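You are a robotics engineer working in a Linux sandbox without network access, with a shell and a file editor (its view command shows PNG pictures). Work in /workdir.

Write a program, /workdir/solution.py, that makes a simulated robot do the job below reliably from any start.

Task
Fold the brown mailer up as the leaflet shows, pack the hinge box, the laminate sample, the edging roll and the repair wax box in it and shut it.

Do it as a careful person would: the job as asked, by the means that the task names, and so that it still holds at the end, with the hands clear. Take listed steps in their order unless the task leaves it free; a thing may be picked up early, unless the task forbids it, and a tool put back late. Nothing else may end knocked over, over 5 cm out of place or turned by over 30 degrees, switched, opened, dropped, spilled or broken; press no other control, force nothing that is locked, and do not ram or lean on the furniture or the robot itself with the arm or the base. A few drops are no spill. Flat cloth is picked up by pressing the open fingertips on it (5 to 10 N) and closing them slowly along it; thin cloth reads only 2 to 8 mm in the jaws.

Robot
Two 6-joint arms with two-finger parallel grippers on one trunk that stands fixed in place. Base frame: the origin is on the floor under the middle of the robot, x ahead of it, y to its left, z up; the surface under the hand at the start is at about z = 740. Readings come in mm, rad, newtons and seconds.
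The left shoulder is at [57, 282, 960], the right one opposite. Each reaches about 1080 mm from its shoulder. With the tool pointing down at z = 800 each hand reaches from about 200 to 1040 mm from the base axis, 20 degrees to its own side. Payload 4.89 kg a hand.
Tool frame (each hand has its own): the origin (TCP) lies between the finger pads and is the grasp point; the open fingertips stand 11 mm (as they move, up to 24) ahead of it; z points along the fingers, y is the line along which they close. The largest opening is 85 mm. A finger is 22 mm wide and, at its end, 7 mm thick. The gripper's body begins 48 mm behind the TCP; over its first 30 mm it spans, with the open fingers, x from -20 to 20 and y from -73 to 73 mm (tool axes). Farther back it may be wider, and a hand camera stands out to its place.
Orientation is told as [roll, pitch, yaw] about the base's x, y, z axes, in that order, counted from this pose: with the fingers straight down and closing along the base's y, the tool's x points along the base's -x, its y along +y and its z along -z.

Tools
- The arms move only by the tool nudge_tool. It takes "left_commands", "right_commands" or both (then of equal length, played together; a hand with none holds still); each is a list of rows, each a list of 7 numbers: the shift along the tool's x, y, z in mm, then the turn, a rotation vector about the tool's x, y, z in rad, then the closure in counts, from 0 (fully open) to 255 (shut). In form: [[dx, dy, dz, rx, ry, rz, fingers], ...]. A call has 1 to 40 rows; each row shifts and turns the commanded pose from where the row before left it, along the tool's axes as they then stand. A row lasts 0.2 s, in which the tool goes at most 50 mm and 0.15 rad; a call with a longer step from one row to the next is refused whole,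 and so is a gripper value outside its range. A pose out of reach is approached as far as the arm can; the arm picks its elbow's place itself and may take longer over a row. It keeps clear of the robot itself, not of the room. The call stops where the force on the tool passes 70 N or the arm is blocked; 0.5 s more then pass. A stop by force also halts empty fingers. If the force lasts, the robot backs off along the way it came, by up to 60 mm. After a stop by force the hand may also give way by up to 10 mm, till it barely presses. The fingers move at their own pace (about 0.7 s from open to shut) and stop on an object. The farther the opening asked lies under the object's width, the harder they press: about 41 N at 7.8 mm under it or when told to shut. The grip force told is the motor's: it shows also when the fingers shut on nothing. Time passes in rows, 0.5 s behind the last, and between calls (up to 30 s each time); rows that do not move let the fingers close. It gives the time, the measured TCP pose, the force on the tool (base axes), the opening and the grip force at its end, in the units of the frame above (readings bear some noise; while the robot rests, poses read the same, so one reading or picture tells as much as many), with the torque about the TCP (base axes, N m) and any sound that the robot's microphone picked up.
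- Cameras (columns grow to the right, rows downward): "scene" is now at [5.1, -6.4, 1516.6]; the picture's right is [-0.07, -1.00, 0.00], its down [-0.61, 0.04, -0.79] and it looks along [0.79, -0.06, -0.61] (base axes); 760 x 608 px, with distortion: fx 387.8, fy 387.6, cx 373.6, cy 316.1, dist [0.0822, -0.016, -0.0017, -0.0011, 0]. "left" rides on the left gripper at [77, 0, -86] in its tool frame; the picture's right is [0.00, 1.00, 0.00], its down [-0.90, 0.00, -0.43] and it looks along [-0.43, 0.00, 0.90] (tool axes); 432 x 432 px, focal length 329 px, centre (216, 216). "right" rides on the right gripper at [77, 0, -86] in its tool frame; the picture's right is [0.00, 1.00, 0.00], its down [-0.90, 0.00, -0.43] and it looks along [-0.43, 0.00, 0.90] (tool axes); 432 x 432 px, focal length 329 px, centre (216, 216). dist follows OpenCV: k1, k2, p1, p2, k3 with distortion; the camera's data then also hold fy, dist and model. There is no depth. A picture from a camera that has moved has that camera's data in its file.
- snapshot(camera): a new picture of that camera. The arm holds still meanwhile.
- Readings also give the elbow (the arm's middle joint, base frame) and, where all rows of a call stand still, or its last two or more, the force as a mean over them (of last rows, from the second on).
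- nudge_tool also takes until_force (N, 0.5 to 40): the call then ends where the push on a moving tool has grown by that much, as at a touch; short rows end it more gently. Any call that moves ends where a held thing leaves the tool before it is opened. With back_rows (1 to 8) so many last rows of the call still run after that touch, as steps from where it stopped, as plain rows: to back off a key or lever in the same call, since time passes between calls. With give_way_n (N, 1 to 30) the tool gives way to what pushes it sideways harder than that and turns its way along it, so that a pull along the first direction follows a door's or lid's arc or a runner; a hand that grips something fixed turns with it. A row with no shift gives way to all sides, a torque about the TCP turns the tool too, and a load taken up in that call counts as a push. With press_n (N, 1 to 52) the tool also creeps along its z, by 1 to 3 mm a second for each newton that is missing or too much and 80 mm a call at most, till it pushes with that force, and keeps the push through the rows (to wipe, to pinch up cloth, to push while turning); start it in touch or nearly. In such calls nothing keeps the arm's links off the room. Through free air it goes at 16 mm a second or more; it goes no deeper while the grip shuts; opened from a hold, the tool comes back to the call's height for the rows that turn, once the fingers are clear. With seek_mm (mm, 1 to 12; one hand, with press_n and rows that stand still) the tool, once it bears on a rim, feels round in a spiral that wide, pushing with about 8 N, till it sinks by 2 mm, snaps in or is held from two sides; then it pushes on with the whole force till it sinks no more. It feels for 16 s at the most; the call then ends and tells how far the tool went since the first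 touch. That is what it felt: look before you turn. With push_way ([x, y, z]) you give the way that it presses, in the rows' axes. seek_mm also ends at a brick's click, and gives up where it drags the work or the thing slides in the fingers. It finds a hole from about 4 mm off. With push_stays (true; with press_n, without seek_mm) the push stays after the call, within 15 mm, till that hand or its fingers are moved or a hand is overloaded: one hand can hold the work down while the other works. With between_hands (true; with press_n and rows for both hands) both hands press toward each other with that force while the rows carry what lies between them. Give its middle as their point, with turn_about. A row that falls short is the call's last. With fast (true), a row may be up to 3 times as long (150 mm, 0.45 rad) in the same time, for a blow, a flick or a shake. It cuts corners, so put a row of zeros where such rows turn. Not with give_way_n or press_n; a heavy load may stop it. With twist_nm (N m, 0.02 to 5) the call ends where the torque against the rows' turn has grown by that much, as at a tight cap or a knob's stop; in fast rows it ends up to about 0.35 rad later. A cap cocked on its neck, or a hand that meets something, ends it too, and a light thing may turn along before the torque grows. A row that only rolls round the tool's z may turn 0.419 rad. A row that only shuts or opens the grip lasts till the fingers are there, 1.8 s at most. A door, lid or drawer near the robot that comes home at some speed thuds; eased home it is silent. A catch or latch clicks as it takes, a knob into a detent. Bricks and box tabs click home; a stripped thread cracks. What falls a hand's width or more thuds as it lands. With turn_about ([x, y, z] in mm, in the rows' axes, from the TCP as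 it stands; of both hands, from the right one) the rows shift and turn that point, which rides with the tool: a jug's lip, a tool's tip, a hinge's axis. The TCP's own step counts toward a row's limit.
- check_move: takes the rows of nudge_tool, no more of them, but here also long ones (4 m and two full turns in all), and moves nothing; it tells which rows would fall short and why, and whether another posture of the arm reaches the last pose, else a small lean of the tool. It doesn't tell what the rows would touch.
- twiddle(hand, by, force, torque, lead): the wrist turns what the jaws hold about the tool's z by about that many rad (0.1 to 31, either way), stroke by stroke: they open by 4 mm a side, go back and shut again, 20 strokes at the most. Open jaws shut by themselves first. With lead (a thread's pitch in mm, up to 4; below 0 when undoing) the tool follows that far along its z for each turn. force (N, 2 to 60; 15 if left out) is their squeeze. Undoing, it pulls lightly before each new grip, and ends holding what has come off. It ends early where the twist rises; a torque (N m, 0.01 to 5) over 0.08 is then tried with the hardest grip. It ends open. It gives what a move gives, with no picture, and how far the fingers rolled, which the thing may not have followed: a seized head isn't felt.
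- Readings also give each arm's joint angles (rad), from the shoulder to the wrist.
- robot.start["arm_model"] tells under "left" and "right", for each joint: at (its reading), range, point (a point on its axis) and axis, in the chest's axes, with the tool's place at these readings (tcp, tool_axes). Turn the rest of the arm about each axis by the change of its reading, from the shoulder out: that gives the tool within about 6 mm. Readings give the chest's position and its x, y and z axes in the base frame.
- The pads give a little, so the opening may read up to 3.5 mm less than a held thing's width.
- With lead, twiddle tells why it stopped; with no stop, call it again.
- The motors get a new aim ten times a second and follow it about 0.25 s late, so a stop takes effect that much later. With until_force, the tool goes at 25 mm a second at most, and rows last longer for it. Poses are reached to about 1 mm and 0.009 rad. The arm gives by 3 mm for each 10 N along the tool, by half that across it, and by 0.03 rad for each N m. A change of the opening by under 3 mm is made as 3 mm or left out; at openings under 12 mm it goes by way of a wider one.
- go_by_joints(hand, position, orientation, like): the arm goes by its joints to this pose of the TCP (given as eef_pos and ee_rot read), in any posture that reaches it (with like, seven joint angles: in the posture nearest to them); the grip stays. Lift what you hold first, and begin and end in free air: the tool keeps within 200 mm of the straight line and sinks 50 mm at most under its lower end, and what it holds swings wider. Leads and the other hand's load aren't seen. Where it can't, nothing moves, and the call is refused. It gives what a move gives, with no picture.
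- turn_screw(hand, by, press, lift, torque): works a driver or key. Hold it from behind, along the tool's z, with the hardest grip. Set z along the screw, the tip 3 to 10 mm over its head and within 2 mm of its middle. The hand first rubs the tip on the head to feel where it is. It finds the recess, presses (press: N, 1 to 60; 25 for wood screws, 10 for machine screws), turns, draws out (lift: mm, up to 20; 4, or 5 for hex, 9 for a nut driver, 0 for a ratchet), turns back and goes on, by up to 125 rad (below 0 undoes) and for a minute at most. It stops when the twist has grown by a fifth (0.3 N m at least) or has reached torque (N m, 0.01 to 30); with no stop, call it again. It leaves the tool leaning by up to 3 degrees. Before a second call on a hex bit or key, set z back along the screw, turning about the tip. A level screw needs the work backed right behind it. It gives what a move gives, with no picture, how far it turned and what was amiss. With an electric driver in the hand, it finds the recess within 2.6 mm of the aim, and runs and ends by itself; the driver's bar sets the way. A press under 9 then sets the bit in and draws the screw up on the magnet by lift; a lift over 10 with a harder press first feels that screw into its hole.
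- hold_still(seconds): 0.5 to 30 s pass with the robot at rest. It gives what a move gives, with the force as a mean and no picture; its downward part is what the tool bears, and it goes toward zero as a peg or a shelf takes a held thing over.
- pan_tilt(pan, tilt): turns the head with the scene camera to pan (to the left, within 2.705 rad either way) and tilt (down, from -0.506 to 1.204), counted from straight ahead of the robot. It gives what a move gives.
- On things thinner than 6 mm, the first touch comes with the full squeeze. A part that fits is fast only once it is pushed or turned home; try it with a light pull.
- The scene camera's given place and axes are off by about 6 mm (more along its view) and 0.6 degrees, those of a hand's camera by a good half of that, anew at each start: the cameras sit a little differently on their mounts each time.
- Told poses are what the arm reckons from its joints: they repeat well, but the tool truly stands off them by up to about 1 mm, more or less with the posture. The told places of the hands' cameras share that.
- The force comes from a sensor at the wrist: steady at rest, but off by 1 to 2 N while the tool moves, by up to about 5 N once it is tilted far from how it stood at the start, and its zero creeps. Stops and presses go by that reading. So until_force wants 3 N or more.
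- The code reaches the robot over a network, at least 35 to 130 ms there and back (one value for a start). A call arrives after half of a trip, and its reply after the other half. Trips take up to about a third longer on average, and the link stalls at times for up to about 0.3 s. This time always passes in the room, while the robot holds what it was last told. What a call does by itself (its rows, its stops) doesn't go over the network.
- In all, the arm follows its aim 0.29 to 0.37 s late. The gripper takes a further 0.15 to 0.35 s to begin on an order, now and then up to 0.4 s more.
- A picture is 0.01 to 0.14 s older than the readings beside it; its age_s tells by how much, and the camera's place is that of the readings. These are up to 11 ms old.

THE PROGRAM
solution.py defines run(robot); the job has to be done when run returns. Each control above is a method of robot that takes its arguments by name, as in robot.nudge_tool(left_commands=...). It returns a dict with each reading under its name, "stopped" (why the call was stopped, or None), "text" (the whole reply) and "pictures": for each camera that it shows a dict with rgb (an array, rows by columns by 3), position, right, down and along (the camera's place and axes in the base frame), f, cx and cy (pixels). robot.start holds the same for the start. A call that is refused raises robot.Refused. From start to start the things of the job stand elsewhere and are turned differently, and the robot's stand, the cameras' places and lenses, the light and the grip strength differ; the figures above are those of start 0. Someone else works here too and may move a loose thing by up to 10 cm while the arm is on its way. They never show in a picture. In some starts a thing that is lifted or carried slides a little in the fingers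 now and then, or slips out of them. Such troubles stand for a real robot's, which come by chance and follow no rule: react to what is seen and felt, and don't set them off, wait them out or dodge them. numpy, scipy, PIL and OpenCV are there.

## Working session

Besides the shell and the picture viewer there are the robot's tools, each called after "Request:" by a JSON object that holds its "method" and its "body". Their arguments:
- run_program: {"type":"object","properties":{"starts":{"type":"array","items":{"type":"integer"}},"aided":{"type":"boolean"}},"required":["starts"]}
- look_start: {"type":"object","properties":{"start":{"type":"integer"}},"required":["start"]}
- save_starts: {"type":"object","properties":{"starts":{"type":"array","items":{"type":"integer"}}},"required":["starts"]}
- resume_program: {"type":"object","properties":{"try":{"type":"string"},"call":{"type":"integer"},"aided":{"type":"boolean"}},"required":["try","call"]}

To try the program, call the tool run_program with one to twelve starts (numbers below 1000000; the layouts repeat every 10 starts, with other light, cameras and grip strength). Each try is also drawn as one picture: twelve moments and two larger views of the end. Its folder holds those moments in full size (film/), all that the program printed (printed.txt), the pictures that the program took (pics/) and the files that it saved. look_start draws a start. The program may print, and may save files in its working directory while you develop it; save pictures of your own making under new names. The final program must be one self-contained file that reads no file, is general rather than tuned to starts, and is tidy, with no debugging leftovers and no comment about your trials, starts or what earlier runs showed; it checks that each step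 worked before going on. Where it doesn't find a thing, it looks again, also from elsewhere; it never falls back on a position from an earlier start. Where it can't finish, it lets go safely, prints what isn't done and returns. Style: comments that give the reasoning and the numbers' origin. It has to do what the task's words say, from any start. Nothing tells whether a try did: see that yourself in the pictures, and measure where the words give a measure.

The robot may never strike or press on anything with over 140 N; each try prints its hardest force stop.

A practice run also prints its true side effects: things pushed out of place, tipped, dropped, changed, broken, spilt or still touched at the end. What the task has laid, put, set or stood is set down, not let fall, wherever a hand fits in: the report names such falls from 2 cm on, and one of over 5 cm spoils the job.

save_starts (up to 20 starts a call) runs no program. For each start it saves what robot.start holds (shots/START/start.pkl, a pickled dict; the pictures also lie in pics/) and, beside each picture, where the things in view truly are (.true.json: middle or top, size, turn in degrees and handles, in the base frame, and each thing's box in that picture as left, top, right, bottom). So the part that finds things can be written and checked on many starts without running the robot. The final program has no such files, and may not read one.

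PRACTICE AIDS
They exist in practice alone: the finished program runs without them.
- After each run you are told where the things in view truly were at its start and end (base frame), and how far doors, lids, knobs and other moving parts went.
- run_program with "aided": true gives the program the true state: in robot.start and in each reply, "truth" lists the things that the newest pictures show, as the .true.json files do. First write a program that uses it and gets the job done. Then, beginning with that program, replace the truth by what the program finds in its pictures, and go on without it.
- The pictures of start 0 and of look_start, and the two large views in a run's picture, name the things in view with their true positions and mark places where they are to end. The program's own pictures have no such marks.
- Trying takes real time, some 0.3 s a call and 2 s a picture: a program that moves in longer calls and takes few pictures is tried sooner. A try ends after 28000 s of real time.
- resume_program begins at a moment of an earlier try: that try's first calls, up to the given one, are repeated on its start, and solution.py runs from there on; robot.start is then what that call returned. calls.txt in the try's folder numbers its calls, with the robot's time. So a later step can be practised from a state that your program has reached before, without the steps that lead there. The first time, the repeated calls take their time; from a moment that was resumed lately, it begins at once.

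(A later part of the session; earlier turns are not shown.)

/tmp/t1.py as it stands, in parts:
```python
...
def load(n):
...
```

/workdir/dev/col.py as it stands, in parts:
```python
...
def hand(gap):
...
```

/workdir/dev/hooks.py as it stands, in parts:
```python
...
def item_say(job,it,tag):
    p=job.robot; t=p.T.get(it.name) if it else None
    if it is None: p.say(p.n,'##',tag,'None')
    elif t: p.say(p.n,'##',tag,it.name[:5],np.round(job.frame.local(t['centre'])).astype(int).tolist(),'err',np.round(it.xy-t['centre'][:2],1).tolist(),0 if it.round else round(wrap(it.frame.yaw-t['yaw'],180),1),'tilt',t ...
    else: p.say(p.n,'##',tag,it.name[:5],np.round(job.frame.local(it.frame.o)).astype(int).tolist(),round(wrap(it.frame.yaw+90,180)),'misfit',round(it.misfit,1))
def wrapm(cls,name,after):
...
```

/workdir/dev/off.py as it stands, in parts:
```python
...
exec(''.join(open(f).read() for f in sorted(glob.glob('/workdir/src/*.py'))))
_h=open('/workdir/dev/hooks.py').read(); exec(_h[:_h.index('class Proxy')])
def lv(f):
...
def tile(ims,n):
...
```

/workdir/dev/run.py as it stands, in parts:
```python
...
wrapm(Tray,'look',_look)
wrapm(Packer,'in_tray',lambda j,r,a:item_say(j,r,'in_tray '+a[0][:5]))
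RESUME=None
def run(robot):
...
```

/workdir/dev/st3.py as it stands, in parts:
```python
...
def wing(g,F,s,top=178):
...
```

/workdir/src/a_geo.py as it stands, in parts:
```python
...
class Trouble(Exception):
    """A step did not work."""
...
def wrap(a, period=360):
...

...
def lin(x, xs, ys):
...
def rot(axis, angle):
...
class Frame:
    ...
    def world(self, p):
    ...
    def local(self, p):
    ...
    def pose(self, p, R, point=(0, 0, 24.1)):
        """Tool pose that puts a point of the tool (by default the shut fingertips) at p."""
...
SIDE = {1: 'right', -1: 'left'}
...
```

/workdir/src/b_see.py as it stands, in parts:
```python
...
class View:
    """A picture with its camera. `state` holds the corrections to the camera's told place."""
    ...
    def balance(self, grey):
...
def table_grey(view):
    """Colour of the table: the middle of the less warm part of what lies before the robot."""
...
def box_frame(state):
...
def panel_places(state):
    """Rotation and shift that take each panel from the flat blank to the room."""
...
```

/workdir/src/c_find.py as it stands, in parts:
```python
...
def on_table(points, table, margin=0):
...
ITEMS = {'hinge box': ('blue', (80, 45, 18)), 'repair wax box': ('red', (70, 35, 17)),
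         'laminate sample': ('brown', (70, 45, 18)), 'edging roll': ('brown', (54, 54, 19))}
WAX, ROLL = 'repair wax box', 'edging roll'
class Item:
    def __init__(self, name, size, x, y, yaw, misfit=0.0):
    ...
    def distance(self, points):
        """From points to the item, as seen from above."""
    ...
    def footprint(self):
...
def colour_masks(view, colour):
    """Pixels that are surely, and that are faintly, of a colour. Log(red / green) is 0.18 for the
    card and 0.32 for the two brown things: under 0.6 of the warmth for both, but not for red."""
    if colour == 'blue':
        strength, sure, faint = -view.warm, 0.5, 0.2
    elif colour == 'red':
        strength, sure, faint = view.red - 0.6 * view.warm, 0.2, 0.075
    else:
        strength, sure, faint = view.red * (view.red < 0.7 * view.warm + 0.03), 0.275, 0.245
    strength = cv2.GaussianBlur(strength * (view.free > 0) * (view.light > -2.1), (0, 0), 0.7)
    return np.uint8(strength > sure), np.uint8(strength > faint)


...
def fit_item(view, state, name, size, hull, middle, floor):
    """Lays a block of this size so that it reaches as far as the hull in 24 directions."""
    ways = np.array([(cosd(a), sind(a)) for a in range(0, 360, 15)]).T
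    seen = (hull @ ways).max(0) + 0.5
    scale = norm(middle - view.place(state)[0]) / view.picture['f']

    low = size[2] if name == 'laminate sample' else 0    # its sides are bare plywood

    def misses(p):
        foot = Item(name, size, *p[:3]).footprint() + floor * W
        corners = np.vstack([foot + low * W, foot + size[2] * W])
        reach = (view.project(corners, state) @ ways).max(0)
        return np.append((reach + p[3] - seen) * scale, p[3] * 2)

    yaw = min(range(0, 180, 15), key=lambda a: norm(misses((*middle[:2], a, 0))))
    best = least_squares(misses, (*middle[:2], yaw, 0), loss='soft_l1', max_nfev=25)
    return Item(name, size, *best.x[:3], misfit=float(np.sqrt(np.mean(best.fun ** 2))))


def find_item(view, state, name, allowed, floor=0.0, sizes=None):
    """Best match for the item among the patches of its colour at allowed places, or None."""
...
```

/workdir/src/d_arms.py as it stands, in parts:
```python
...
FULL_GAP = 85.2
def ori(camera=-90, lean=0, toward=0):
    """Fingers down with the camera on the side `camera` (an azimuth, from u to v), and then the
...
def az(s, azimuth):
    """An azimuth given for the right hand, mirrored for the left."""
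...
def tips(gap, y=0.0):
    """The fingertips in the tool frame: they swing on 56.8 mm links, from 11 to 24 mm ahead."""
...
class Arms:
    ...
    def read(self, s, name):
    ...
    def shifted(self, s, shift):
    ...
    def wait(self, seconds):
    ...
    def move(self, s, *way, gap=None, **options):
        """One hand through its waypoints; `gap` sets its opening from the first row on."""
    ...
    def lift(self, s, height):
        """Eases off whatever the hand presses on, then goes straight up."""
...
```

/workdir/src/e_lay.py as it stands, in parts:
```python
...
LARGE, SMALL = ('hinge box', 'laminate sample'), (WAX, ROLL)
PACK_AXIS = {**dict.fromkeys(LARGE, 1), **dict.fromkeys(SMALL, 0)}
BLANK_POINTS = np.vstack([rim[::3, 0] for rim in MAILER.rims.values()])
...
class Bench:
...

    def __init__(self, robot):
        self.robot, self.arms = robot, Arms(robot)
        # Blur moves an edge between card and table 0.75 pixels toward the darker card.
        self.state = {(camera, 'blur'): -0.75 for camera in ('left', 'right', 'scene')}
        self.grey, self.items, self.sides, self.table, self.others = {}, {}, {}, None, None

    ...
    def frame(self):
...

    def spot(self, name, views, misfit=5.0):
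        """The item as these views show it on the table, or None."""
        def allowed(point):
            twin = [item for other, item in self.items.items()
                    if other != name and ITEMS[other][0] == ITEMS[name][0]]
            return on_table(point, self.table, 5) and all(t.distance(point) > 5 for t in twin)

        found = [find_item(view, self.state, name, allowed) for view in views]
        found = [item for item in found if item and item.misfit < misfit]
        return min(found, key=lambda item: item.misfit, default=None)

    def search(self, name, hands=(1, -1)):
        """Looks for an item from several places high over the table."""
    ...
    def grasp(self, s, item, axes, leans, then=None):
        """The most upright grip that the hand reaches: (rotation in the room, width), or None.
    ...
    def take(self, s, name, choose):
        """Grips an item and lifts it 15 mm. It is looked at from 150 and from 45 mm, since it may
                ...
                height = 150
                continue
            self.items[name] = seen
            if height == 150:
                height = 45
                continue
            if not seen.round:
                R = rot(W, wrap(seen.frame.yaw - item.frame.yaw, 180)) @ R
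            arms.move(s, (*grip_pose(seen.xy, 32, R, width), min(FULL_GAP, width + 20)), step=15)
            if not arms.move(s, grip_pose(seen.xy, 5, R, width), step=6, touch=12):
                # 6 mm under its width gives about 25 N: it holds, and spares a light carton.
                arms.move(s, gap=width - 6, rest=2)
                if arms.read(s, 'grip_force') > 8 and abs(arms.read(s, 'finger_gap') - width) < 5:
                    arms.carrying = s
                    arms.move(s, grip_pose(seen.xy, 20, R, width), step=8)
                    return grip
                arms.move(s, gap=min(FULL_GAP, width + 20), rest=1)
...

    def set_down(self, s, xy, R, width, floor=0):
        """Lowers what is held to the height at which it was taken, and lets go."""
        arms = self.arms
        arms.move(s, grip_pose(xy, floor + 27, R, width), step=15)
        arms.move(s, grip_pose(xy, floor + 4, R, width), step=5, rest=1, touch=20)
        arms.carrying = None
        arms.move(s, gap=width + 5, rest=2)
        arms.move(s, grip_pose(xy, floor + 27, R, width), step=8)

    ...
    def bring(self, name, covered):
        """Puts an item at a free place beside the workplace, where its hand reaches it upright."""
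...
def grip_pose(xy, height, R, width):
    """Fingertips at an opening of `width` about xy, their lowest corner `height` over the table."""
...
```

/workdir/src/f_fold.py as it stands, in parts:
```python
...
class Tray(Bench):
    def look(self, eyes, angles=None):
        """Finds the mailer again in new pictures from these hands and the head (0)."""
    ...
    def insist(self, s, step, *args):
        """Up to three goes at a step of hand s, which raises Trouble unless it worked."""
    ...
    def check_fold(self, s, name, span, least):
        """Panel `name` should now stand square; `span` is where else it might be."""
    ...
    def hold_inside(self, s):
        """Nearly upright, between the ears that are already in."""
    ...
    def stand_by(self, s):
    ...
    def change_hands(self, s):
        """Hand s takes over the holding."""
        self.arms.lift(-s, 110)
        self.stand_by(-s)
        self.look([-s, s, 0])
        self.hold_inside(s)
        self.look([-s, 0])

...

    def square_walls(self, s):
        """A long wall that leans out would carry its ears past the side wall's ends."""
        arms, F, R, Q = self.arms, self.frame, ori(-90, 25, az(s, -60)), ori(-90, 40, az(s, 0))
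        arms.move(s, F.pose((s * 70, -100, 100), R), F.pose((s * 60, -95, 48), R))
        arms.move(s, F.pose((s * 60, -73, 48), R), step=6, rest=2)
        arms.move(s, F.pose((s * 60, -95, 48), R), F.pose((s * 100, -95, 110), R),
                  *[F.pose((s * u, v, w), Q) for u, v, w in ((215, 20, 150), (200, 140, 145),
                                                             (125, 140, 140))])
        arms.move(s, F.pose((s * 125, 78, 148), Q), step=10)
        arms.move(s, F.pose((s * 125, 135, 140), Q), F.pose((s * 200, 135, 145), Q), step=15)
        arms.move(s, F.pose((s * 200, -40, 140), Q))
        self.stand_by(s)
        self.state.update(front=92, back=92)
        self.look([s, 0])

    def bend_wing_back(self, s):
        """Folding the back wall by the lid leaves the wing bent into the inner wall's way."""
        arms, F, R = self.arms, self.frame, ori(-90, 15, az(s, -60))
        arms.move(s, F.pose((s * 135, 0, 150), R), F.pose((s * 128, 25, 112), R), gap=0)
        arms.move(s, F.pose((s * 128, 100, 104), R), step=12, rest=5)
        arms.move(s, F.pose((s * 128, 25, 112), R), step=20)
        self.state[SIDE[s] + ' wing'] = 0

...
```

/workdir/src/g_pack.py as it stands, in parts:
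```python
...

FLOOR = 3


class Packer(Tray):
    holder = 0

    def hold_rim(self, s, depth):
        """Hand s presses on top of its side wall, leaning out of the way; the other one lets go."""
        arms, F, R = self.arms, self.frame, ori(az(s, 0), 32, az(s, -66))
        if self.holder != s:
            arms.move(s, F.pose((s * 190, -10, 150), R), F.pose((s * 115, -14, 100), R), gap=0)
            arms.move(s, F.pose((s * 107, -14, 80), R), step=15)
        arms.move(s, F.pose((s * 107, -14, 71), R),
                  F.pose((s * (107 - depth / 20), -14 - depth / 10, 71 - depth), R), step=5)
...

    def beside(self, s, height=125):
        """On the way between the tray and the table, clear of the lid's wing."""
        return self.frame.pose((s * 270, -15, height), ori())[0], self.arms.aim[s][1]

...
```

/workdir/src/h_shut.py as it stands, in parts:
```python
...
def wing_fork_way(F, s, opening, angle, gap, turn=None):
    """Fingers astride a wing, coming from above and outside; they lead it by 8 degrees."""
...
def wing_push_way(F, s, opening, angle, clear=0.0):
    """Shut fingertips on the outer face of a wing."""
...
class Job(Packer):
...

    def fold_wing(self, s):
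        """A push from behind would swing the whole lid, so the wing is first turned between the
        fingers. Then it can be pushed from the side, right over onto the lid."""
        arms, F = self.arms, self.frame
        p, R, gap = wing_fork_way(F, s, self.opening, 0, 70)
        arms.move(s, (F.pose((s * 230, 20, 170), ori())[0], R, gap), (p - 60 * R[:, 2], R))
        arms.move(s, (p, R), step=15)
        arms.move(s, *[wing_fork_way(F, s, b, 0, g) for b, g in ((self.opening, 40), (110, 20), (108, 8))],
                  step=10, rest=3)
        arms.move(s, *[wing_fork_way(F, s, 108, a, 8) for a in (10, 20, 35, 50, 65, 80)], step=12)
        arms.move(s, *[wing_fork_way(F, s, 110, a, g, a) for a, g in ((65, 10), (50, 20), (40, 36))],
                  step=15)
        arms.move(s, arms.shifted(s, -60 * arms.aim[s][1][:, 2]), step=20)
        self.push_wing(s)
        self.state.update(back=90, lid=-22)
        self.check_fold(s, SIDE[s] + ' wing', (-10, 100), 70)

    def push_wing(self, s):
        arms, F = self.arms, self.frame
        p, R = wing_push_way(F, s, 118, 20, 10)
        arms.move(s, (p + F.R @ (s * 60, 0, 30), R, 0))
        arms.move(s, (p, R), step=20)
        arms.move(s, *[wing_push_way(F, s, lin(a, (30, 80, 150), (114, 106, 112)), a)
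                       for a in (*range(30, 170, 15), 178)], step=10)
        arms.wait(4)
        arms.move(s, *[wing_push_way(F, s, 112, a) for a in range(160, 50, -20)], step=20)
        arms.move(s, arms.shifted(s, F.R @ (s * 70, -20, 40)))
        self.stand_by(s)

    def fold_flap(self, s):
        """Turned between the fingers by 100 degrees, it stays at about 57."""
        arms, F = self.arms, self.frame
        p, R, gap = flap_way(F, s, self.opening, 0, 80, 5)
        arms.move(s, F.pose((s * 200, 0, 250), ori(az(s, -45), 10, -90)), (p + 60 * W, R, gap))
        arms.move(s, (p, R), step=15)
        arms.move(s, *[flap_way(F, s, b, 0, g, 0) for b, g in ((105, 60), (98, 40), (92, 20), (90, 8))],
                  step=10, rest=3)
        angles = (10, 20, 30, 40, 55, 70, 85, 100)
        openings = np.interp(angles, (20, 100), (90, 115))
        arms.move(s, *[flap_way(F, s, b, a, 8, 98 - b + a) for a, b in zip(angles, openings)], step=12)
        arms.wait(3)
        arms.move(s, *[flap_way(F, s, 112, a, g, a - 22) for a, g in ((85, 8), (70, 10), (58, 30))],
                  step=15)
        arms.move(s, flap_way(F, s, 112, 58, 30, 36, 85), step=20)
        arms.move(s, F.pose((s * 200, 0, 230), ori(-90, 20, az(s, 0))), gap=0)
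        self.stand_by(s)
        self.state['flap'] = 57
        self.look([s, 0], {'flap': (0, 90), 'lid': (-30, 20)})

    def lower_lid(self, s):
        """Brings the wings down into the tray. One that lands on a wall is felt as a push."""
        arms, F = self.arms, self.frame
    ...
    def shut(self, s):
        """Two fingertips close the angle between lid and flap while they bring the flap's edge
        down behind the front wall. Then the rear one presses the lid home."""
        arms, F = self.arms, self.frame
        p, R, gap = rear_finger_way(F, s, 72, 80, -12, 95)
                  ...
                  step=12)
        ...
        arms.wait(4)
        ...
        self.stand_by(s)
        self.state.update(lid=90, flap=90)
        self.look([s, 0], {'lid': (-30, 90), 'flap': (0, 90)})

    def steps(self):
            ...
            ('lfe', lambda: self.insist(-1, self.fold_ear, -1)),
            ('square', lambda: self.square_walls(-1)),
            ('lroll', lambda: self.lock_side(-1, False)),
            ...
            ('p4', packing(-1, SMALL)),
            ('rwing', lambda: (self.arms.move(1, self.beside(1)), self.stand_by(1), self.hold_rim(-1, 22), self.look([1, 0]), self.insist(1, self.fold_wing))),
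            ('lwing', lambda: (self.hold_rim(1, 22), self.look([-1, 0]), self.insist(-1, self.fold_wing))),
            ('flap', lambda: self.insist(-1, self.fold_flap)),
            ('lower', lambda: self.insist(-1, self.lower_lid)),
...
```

View /tmp/s.png

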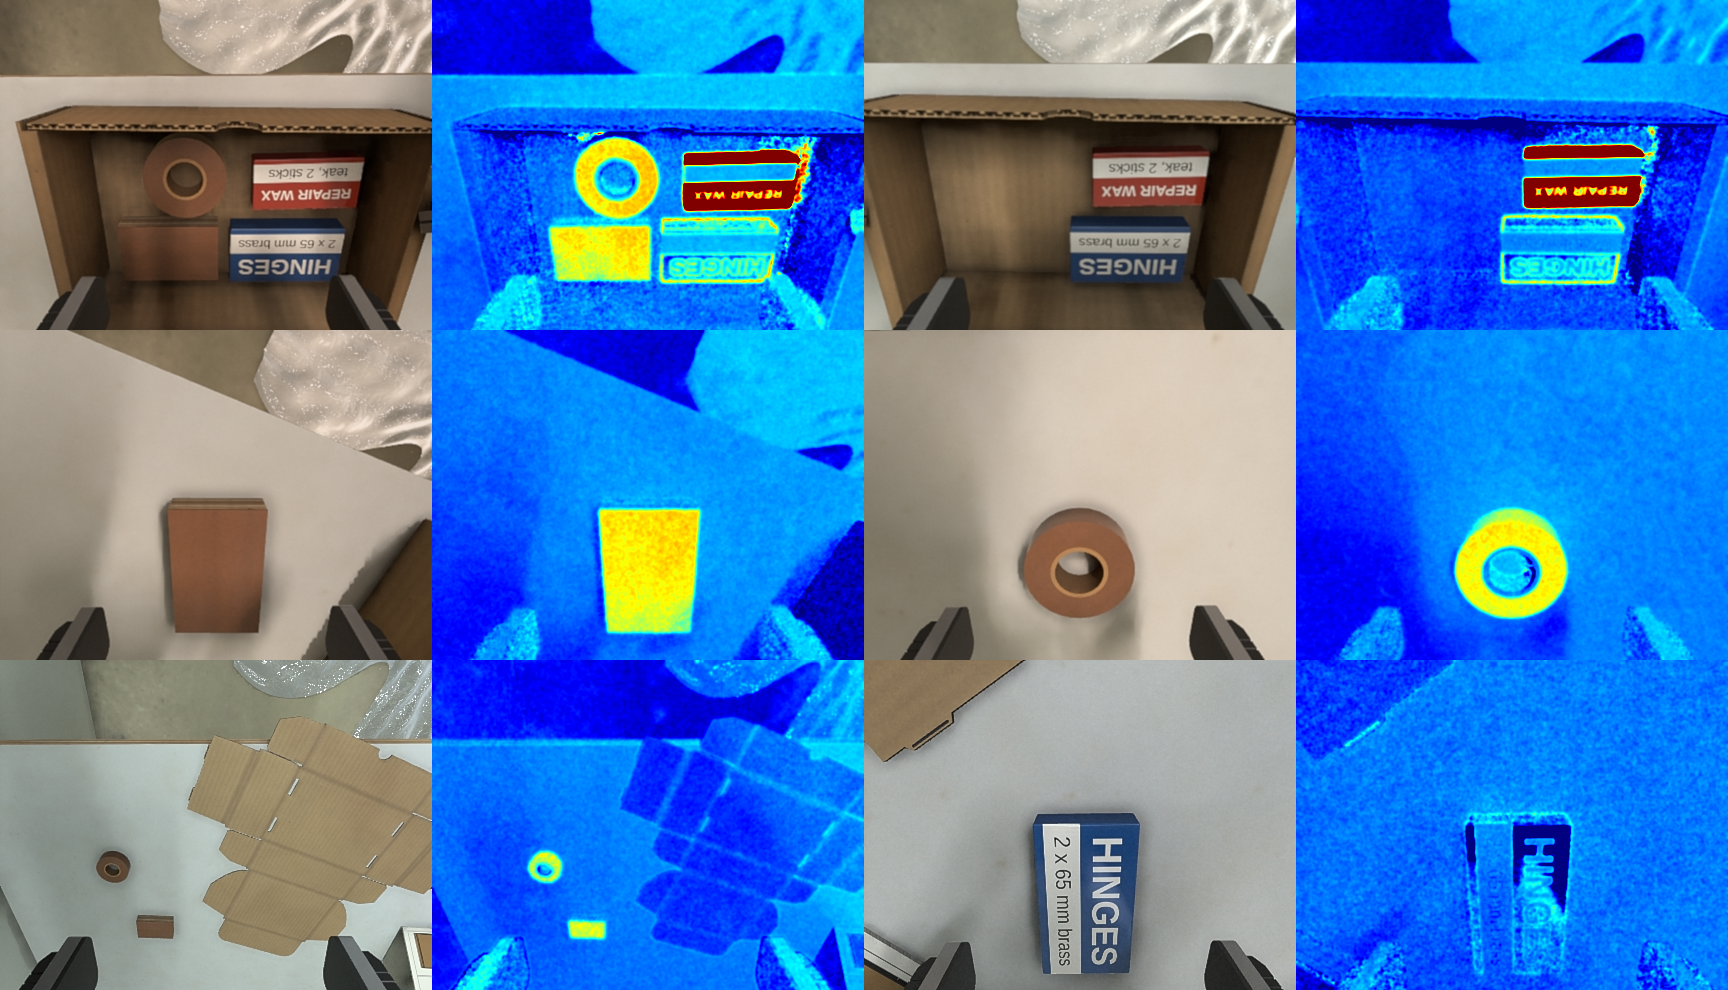

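```bash
cd /workdir && cat > /tmp/v2.py <<'E'
exec(open('/workdir/dev/off.py').read())
for n in range(20):
    st=pickle.load(open(f'shots/{n}/start.pkl','rb')); o=f'{n} '
    for cam in ('left','right'):
        v=View(cam,st['pictures'][cam]); v.balance(table_grey(v)); a=cv2.GaussianBlur(v.red-0.45*v.warm,(0,0),1.0)
        card=(cv2.erode(np.uint8((v.warm>0.3)&(v.red<0.24)&(v.free>0)&(v.light>-1)),np.ones((5,5)))>0)
        it=cv2.erode(np.uint8((v.red>0.275)&(v.red<0.7*v.warm+.03)&(v.free>0)&(v.light>-1.5)),np.ones((5,5)))>0
        o+=f' {cam[0]} card '+(str(np.round(np.percentile(a[card],(50,99)),3)) if card.sum()>200 else '-')
        if cam=='right': o+=' item '+(str(np.round(np.percentile(a[it],(5,50)),3)) if it.sum()>30 else '-')
    print(o)
E
python3 /tmp/v2.py
```

```text
0  l card [-0.022 -0.007] r card [-0.024 -0.008] item [0.064 0.07 ]
1  l card [-0.014  0.   ] r card [-0.016 -0.   ] item [0.064 0.069]
2  l card [-0.023 -0.007] r card [-0.02   0.011] item [0.069 0.078]
3  l card [-0.015 -0.003] r card [-0.006  0.011] item [0.053 0.067]
4  l card [-0.023 -0.007] r card [-0.021 -0.003] item [0.069 0.079]
5  l card [-0.006  0.01 ] r card [-0.003  0.01 ] item [0.06  0.077]
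6  l card [-0.022 -0.005] r card [-0.014  0.002] item [0.06 0.07]
7  l card [-0.008  0.008] r card [-0.011  0.002] item [0.059 0.069]
8  l card [-0.023 -0.006] r card [-0.026 -0.011] item [0.062 0.069]
9  l card [-0.012 -0.001] r card [-0.007  0.009] item [0.068 0.074]
10  l card [-0.02  -0.007] r card [-0.017 -0.003] item [0.063 0.07 ]
11  l card [-0.013 -0.001] r card [-0.01   0.005] item [0.056 0.07 ]
12  l card [-0.032 -0.012] r card [-0.025  0.01 ] item [0.056 0.063]
13  l card [-0.011  0.009] r card [-0.01   0.004] item [0.068 0.078]
14  l card [-0.018 -0.004] r card [-0.007  0.009] item [0.057 0.072]
15  l card [-0.021  0.005] r card [-0.025 -0.01 ] item [0.072 0.081]
16  l card [-0.013  0.   ] r card [-0.009  0.004] item [0.055 0.071]
17  l card [-0.012 -0.   ] r card [-0.007  0.002] item [0.07  0.077]
18  l card [-0.01   0.003] r card [-0.008  0.006] item [0.063 0.071]
19  l card [-0.02   0.008] r card [-0.02   0.012] item [0.058 0.07 ]
```

```bash
cd /workdir && python3 - <<'E'
def rep(a,b):
    global s
    assert s.count(a)==1,(s.count(a),a)
    s=s.replace(a,b)
p='src/c_find.py'; s=open(p).read()
rep('''    """Pixels that are surely, and that are faintly, of a colour. Log(red / green) is 0.18 for the
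    card and 0.32 for the two brown things: under 0.6 of the warmth for both, but not for red."""
''','''    """Pixels that are surely, and that are faintly, of a colour. Log(red / green) is 0.43 of the
    warmth for card, in light or shade, 0.57 of it for the two brown things, and more for red."""
''')
rep('''        strength, sure, faint = view.red - 0.6 * view.warm, 0.2, 0.075
    else:
        strength, sure, faint = view.red * (view.red < 0.7 * view.warm + 0.03), 0.275, 0.245
''','''        strength, sure, faint = (view.red - 0.6 * view.warm) * (view.warm > 0), 0.2, 0.075
    else:
        rusty = cv2.GaussianBlur(view.red - 0.45 * view.warm, (0, 0), 0.8) > 0.03
        strength, sure, faint = view.red * (view.red < 0.7 * view.warm + 0.03) * rusty, 0.275, 0.235
''')
rep('''    low = size[2] if name == 'laminate sample' else 0    # its sides are bare plywood
''','''    low = size[2] if name == 'laminate sample' and size[2] < 20 else 0    # its sides are plywood
''')
open(p,'w').write(s)

p='src/f_fold.py'; s=open(p).read()
rep('''        self.look([-s, s, 0])
        self.hold_inside(s)''','''        self.hold_inside(s)''')
a=s.index('    def square_walls('); b=s.index('    def bend_wing_back')
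s=s[:a]+'''    def square_walls(self, s):
        """Folding the ears leaves the long walls leaning out by 10 degrees, and the ears too high
        for the side walls to roll over. The back wall is pushed upright by the lid's wing."""
        arms, F, R, Q = self.arms, self.frame, ori(-90, 25, az(s, -60)), ori(-90, 40, az(s, 0))
        arms.move(s, F.pose((s * 70, -100, 100), R), F.pose((s * 60, -95, 48), R))
        arms.move(s, F.pose((s * 60, -73, 48), R), step=6, rest=2)
        lid, shift = panel_places(self.state)['lid']
        behind = F.local(lid @ (0, 245, 0) + shift)[1] + 22
        arms.move(s, F.pose((s * 60, -95, 48), R), F.pose((s * 100, -95, 110), R),
                  *[F.pose((s * u, v, w), Q) for u, v, w in ((215, 20, 150), (200, behind, 145),
                                                             (118, behind, 140))])
        arms.move(s, F.pose((s * 118, 80, 148), Q), step=10)
        arms.move(s, F.pose((s * 118, 140, 140), Q), F.pose((s * 200, 140, 145), Q), step=15)
        arms.move(s, F.pose((s * 200, -40, 140), Q))
        self.stand_by(s)
        self.state.update(front=92, lid=-20)
        self.check_fold(s, 'back', (65, 95), 85)

'''+s[b:]
open(p,'w').write(s)

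p='src/e_lay.py'; s=open(p).read()
rep('''    def spot(self, name, views, misfit=5.0):
        """The item as these views show it on the table, or None."""
        def allowed(point):
            twin = [item for other, item in self.items.items()
                    if other != name and ITEMS[other][0] == ITEMS[name][0]]
            return on_table(point, self.table, 5) and all(t.distance(point) > 5 for t in twin)

        found = [find_item(view, self.state, name, allowed) for view in views]
''','''    def spot(self, name, views, misfit=5.0, floor=0, sizes=None):
        """The item as these views show it over the table, or None."""
        def allowed(point):
            twin = [item for other, item in self.items.items()
                    if other != name and ITEMS[other][0] == ITEMS[name][0]]
            return on_table(point, self.table, 5) and all(t.distance(point) > 0 for t in twin)

        found = [find_item(view, self.state, name, allowed, floor, sizes) for view in views]
''')
a=s.index("            arms.move(s, (*grip_pose(seen.xy, 32"); b=s.index('    def set_down')
s=s[:a]+'''            if self.close_on(s, seen.xy, R, width, 20):
                return grip
            height = 150
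        raise Trouble(f'the {name} could not be gripped')

    def close_on(self, s, xy, R, width, play, floor=0):
        """Comes down with the fingers `play` wider than the thing; returns whether it is held."""
        arms, gap = self.arms, min(FULL_GAP, width + play)
        arms.move(s, (*grip_pose(xy, floor + 32, R, width), gap), step=15)
        if not arms.move(s, grip_pose(xy, floor + 5, R, width), step=6, touch=12):
            # 6 mm under its width gives about 25 N: it holds, and spares a light carton.
            arms.move(s, gap=width - 6, rest=2)
            if arms.read(s, 'grip_force') > 8 and abs(arms.read(s, 'finger_gap') - width) < 5:
                arms.carrying = s
                arms.move(s, grip_pose(xy, floor + 20, R, width), step=8)
                return True
            arms.move(s, gap=gap, rest=1)
        arms.lift(s, 90)
        return False

'''+s[b:]
open(p,'w').write(s)

p='src/g_pack.py'; s=open(p).read()
s=s[:s.index('    def beside(')].replace('''FLOOR = 3

''','''FLOOR = 3


def places_for(name, s):
    """Where the gripper's width lets it set a thing down, and where the thing is to end: (u, v)."""
    if name in LARGE:
        u = s * (82 - ITEMS[name][1][0] / 2)
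        return (u, 0), (u, 36)
    return ((s * 20, -20), (s * 48, -20)) if name == WAX else ((s * 33, -20),) * 2

''')
s+='''    def beside(self, s, u=270, height=125):
        """On the way between the tray and the table, clear of the lid's wing."""
        R = self.arms.aim[s][1]
        return self.frame.pose((s * u, -12, height), self.frame.R.T @ R, tips(45))

    def placed(self, name, place):
        return Item(name, ITEMS[name][1], *self.frame.world((*place, 0))[:2], self.frame.yaw)

    def inside(self, item):
        u, v, _ = self.frame.local(item.frame.o)
        return abs(u) < 98 and abs(v) < 64

    def peer(self, s, u, v=-10):
        """A picture from over the tray, or from over the table beside it."""
        self.arms.move(s, (*self.frame.pose((u, v, 120), ori(), tips(FULL_GAP)), FULL_GAP), rest=2)
        return self.view(s)

    def shove(self, s, start, end, R, gap):
        """Fingertips on the floor of the tray push a thing to its place."""
        def at(p, w):
            return (*self.frame.pose((*p, w), R, tips(gap)), gap)

        self.arms.move(s, at(start, 90), at(start, 35))
        if not self.arms.move(s, at(start, 11), step=8, touch=10):
            self.arms.move(s, at(end, 11), step=6, rest=1)
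            self.arms.move(s, at(0.9 * np.array(end) + 0.1 * np.array(start), 14))
        self.arms.lift(s, 105)

    def drag(self, s, item, xy, yaw):
        """Two fingertips press on a thing with about 10 N and move it: they grip it better than
        what it lies on does. The camera is kept off the lid and the other hand."""
        arms, F, gap = self.arms, self.frame, 26
        turn = 0 if item.round else wrap(yaw - item.frame.yaw, 180)
        camera = F.yaw + az(s, -65)
        if not item.round:
            camera += wrap(item.frame.yaw + turn / 2 + 90 - camera, 180) - turn / 2
        arms.move(s, *[(*grip_pose(item.xy, w, ori(camera), gap), gap) for w in (120, 92)])
        if arms.move(s, grip_pose(item.xy, 12, ori(camera), gap), step=8, touch=4):
            w = arms.height(s) - 3
            arms.move(s, grip_pose(item.xy, w, ori(camera), gap))
            arms.move(s, grip_pose(xy, w, ori(camera + turn), gap), step=6, rest=1)
        arms.lift(s, 120 - arms.height(s))

    def find_fallen(self, s, name):
        """Looks under the hand, in the tray, beside it and all over. It may lie on any face."""
        a, b, c = ITEMS[name][1]
        sizes = [(a, b, c), (a, c, b), (b, c, a)]
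        self.arms.lift(s, max(120 - self.arms.height(s), 10))
        u, v, _ = self.frame.local(self.arms.pose(s)[0])
        for place in ((u, v if abs(u) > 230 else -10), (s * 10, -10), (s * 190, -10), (s * 330, 40)):
            view = self.peer(s, *place)
            item = self.spot(name, [view], 8, 0, sizes)
            if item:
                self.items[name] = self.inside(item) and self.spot(name, [view], 8, FLOOR, sizes) or item
                return
        self.items[name] = self.search(name, [s])

    def free_fallen(self, s, name):
        """One move toward a fallen thing's lying where it can be gripped; False once it does."""
        F, item = self.frame, self.items[name]
        u, v, _ = F.local(item.footprint()).T
        if self.inside(item):
            goal = self.placed(name, places_for(name, s)[0])
        else:
            goal = Item(name, item.size, *F.world((s * 220, 20, 0))[:2], item.frame.yaw)
        if item.size != ITEMS[name][1]:
            across = item.frame.R[:2, 1]
            self.drag(s, item, item.xy + 32 * across * np.sign(across @ (goal.xy - item.xy)),
                      item.frame.yaw)
        elif (goal.distance(item.footprint()).max() > 7 if self.inside(item) else
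              ((abs(u) < 150) & (v < 130)).any() or item.misfit > 4):
            self.drag(s, item, goal.xy, goal.frame.yaw)
        else:
            return False
        self.find_fallen(s, name)
        return True

    def put_in(self, s, name):
        """One go at getting a thing from where it lies to its place; returns whether it is there."""
        arms, F, item = self.arms, self.frame, self.items[name]
        (u, v), end = places_for(name, s)
        xy, R = F.world((u, v, 0))[:2], F.R @ ori(az(s, 0) if name in LARGE else -90)
        width = item.size[PACK_AXIS[name]]
        if self.inside(item):
            Q = R if item.round else rot(W, wrap(item.frame.yaw - F.yaw, 180)) @ R
            arms.move(s, (*grip_pose(item.xy, 100, Q, width), width + 10))
            if not self.close_on(s, item.xy, Q, width, 10, FLOOR):
                self.find_fallen(s, name)
                return False
        else:
            arms.move(s, self.beside(s))
            if not self.take(s, name, lambda it: self.grasp(s, it, [PACK_AXIS[name]], [0])):
                self.bring(name, F.world(BLANK_POINTS))
                return False
            # It travels just above the other things, and rises only to cross the wall.
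            arms.move(s, arms.shifted(s, 18 * W), grip_pose(F.world((s * 230, -5, 0))[:2], 38, R, width),
                      *[grip_pose(F.world((a, -5, 0))[:2], 90, R, width) for a in (s * 175, u)], step=35)
        self.set_down(s, xy, R, width, FLOOR)
        arms.move(s, grip_pose(xy, 90, R, width), step=25)
        if name in LARGE:
            self.shove(s, (u, -38), (u, 0.5), ori(-90, 6, 90), 15)
        elif name == WAX:
            self.shove(s, (-s * 34, v), (-s * 1.5, v), ori(-90, 12, az(s, 0)), 0)
        self.items[name] = self.placed(name, end)
        self.packed.append(name)
        return True

    def arrange(self, s):
        """Checks the things that this hand has packed, and corrects any that lies 5 mm off."""
        for _ in range(5):
            view = self.peer(s, s * 25)
            for name in (name for name in self.packed if self.sides[name] == s):
                item = self.spot(name, [view], 8, FLOOR)
                if not (item and self.inside(item)):
                    self.packed.remove(name)
                    return
                self.items[name], goal = item, self.placed(name, places_for(name, s)[1])
                if goal.distance(item.footprint()).max() > 5:
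                    self.drag(s, item, goal.xy, goal.frame.yaw)
                    break
            else:
                return

    def pack(self, name):
        s = self.sides[name]
        if self.holder != -s:
            self.hold_rim(-s, 10)
        for _ in range(12):
            try:
                if self.free_fallen(s, name) or not self.put_in(s, name):
                    continue
            except Slipped:
                print(f'The {name} slipped out of the fingers.')
            else:
                self.arrange(s)
                if name in self.packed:
                    return
            self.find_fallen(s, name)
        raise Trouble(f'the {name} could not be put in')
'''
rep('''    holder = 0
''','''    def __init__(self, robot):
        super().__init__(robot)
        self.holder, self.packed = 0, []
''')
open(p,'w').write(s)
p='src/h_shut.py'; s=open(p).read()
rep("('square', lambda: self.square_walls(-1))","('square', lambda: self.insist(-1, self.square_walls))")
open(p,'w').write(s)
p='dev/run.py'; s=open(p).read()
rep("wrapm(Packer,'in_tray',lambda j,r,a:item_say(j,r,'in_tray '+a[0][:5]))\n","")
open(p,'w').write(s)
p='dev/hooks.py'; s=open(p).read()
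rep("""'tilt',t['tilt'],'misfit',round(it.misfit,1))""","""'tilt',t['tilt'],'misfit',round(it.misfit,1),it.size if it.size!=ITEMS[it.name][1] else '')""")
open(p,'w').write(s)
E
./mk; cat > /tmp/v3.py <<'E'
exec(open('/workdir/dev/off.py').read())
for n in (252,278,335,355):
    v,state,table,T=lv(f'runs/044_start0/v{n:03d}.pkl'); F=box_frame(state)
    for name in ITEMS:
        if name not in T: continue
        c=np.array(T[name]['centre']); a,b,h=ITEMS[name][1]
        it=find_item(v,state,name,lambda p:True,3,[(a,b,h),(a,h,b),(b,h,a)])
        print(n,name,it and (np.round(F.local(it.frame.o)-F.local(c),1)[:2],round(wrap(it.frame.yaw-T[name]['yaw'],180),1),round(it.misfit,1),it.size))
E
python3 /tmp/v3.py
```

```text
252 hinge box (array([-1.4, -0.6]), np.float64(0.1), 1.2, (80, 45, 18))
252 repair wax box None
252 laminate sample None
252 edging roll None
278 hinge box (array([-1.1, -0.6]), np.float64(0.0), 1.3, (80, 45, 18))
278 repair wax box (array([-1.2, -0.5]), np.float64(1.6), 0.8, (70, 35, 17))
278 laminate sample None
278 edging roll None
335 hinge box (array([ 2.5, -0.4]), np.float64(-2.2), 3.3, (80, 45, 18))
335 repair wax box (array([-0.9, -0.2]), np.float64(1.4), 1.0, (70, 35, 17))
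335 laminate sample (array([-1.6, -1.5]), np.float64(1.2), 0.5, (70, 45, 18))
335 edging roll (array([-385.9,   -1. ]), np.float64(-47.2), 4.0, (54, 19, 54))
355 hinge box (array([ 1.8, -0.1]), np.float64(-1.9), 3.2, (80, 45, 18))
355 repair wax box (array([-0.5, -0.7]), np.float64(0.1), 0.7, (70, 35, 17))
355 laminate sample (array([-1.4, -1.4]), np.float64(-0.1), 0.6, (70, 45, 18))
355 edging roll (array([-0.3,  0.7]), np.float64(-37.6), 0.9, (54, 54, 19))
```

```bash
cd /workdir && cat > /tmp/v1.py <<'E'
exec(open('/workdir/dev/off.py').read())
ims=[]
for n in (252,335):
    v,state,table,T=lv(f'runs/044_start0/v{n:03d}.pkl')
    su,fa=colour_masks(v,'blue'); c=lambda i:cv2.resize(i[190:310,180:380],None,fx=2.5,fy=2.5)
    ims+=[c(np.uint8(np.clip(v.picture['rgb'][...,::-1]*2.,0,255))),c(np.dstack([fa*120+su*135]*3).astype(np.uint8)),c(cv2.applyColorMap(np.uint8(np.clip((v.light+3)/3,0,1)*255),cv2.COLORMAP_JET))]
tile(ims,3)
E
python3 /tmp/v1.py
```

```text
(no output)
```

View /tmp/s.png

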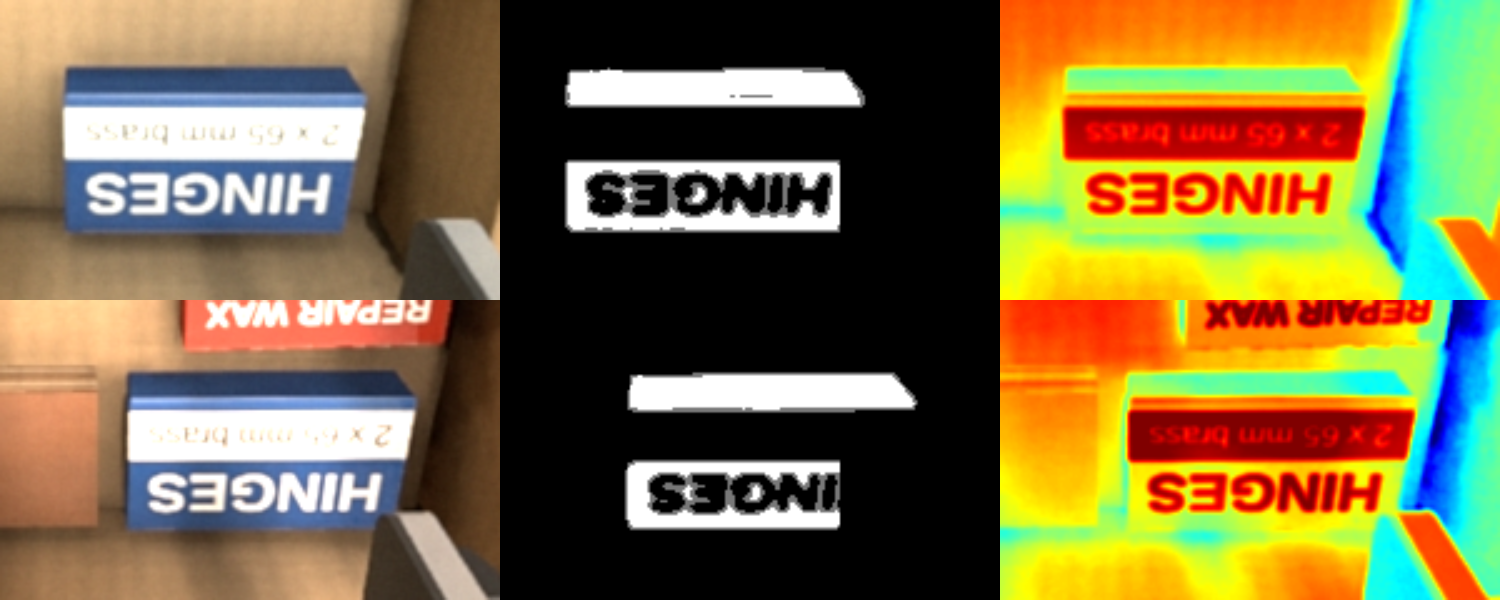

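```bash
cd /workdir && python3 - <<'E'
def rep(a,b):
    global s
    assert s.count(a)==1,(s.count(a),a)
    s=s.replace(a,b)
p='src/g_pack.py'; s=open(p).read()
rep("def peer(self, s, u, v=-10)","def peer(self, s, u, v=5)")
rep("((u, v if abs(u) > 230 else -10), (s * 10, -10), (s * 190, -10), (s * 330, 40))","((u, v if abs(u) > 230 else 5), (s * 10, 5), (s * 190, 5), (s * 330, 40))")
rep("((abs(u) < 150) & (v < 130)).any() or item.misfit > 4):","((abs(u) < 150) & (v < 130)).any()):")
rep('''                if name in self.packed:
                    return
''','''                if name in self.packed:
                    self.arms.move(s, self.beside(s))
                    return
''')
open(p,'w').write(s)
p='src/h_shut.py'; s=open(p).read()
a=s.index('    def fold_wing('); b=s.index('    def fold_flap')
s=s[:a]+'''    def fold_wing(self, s):
        name = SIDE[s] + ' wing'
        self.hold_rim(-s, 22)
        self.stand_by(s)
        self.look([s, 0])
        if self.state[name] < 25:
            self.turn_wing(s)
        self.push_wing(s)
        self.state.update(back=90, lid=-22)
        self.check_fold(s, name, (-10, 100), 80)

    def turn_wing(self, s):
        """A push from behind would swing the whole lid, so the wing is first turned in the fingers."""
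        arms, F = self.arms, self.frame
        p, R, gap = wing_fork_way(F, s, self.opening, 0, 70)
        arms.move(s, (F.pose((s * 230, 20, 170), ori())[0], R, gap), (p - 60 * R[:, 2], R))
        arms.move(s, (p, R), step=15)
        arms.move(s, *[wing_fork_way(F, s, b, 0, g) for b, g in ((self.opening, 40), (110, 20), (108, 8))],
                  step=10, rest=3)
        arms.move(s, *[wing_fork_way(F, s, 108, a, 8) for a in (10, 20, 35, 50, 65, 80)], step=12)
        arms.move(s, *[wing_fork_way(F, s, 110, a, g, a) for a, g in ((65, 10), (50, 20), (40, 36))],
                  step=15)
        arms.move(s, arms.shifted(s, -60 * arms.aim[s][1][:, 2]), step=20)

    def push_wing(self, s):
        """From the side, right over onto the lid."""
        arms, F = self.arms, self.frame
        p, R = wing_push_way(F, s, 118, 20, 10)
        arms.move(s, (p + F.R @ (s * 60, 0, 30), R, 0))
        arms.move(s, (p, R), step=20)
        arms.move(s, *[wing_push_way(F, s, lin(a, (30, 80, 150), (114, 106, 112)), a)
                       for a in (*range(30, 170, 15), 178)], step=10)
        arms.wait(4)
        arms.move(s, *[wing_push_way(F, s, 112, a) for a in range(160, 50, -20)], step=20)
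        arms.move(s, arms.shifted(s, F.R @ (s * 70, -20, 40)))
        self.stand_by(s)

'''+s[b:]
rep('''        self.state.update(lid=90, flap=90)
        self.look([s, 0], {'lid': (-30, 90), 'flap': (0, 90)})
''','''        self.state['flap'] = 90
        self.check_fold(s, 'lid', (-30, 90), 84)
''')
rep('''        self.look([s, 0], {'flap': (0, 90), 'lid': (-30, 20)})
''','''        self.look([s, 0], {'flap': (0, 90), 'lid': (-30, 20)})
        if self.state['flap'] < 40:
            raise Trouble('the flap is not folded')
''')
a=s.index("            ('rwing'"); b=s.index("            ('flap', ")
s=s[:a]+'''            ('rwing', lambda: self.insist(1, self.fold_wing)),
            ('lwing', lambda: self.insist(-1, self.fold_wing)),
'''+s[b:]
open(p,'w').write(s)
E
./mk
```

```text
(no output)
```

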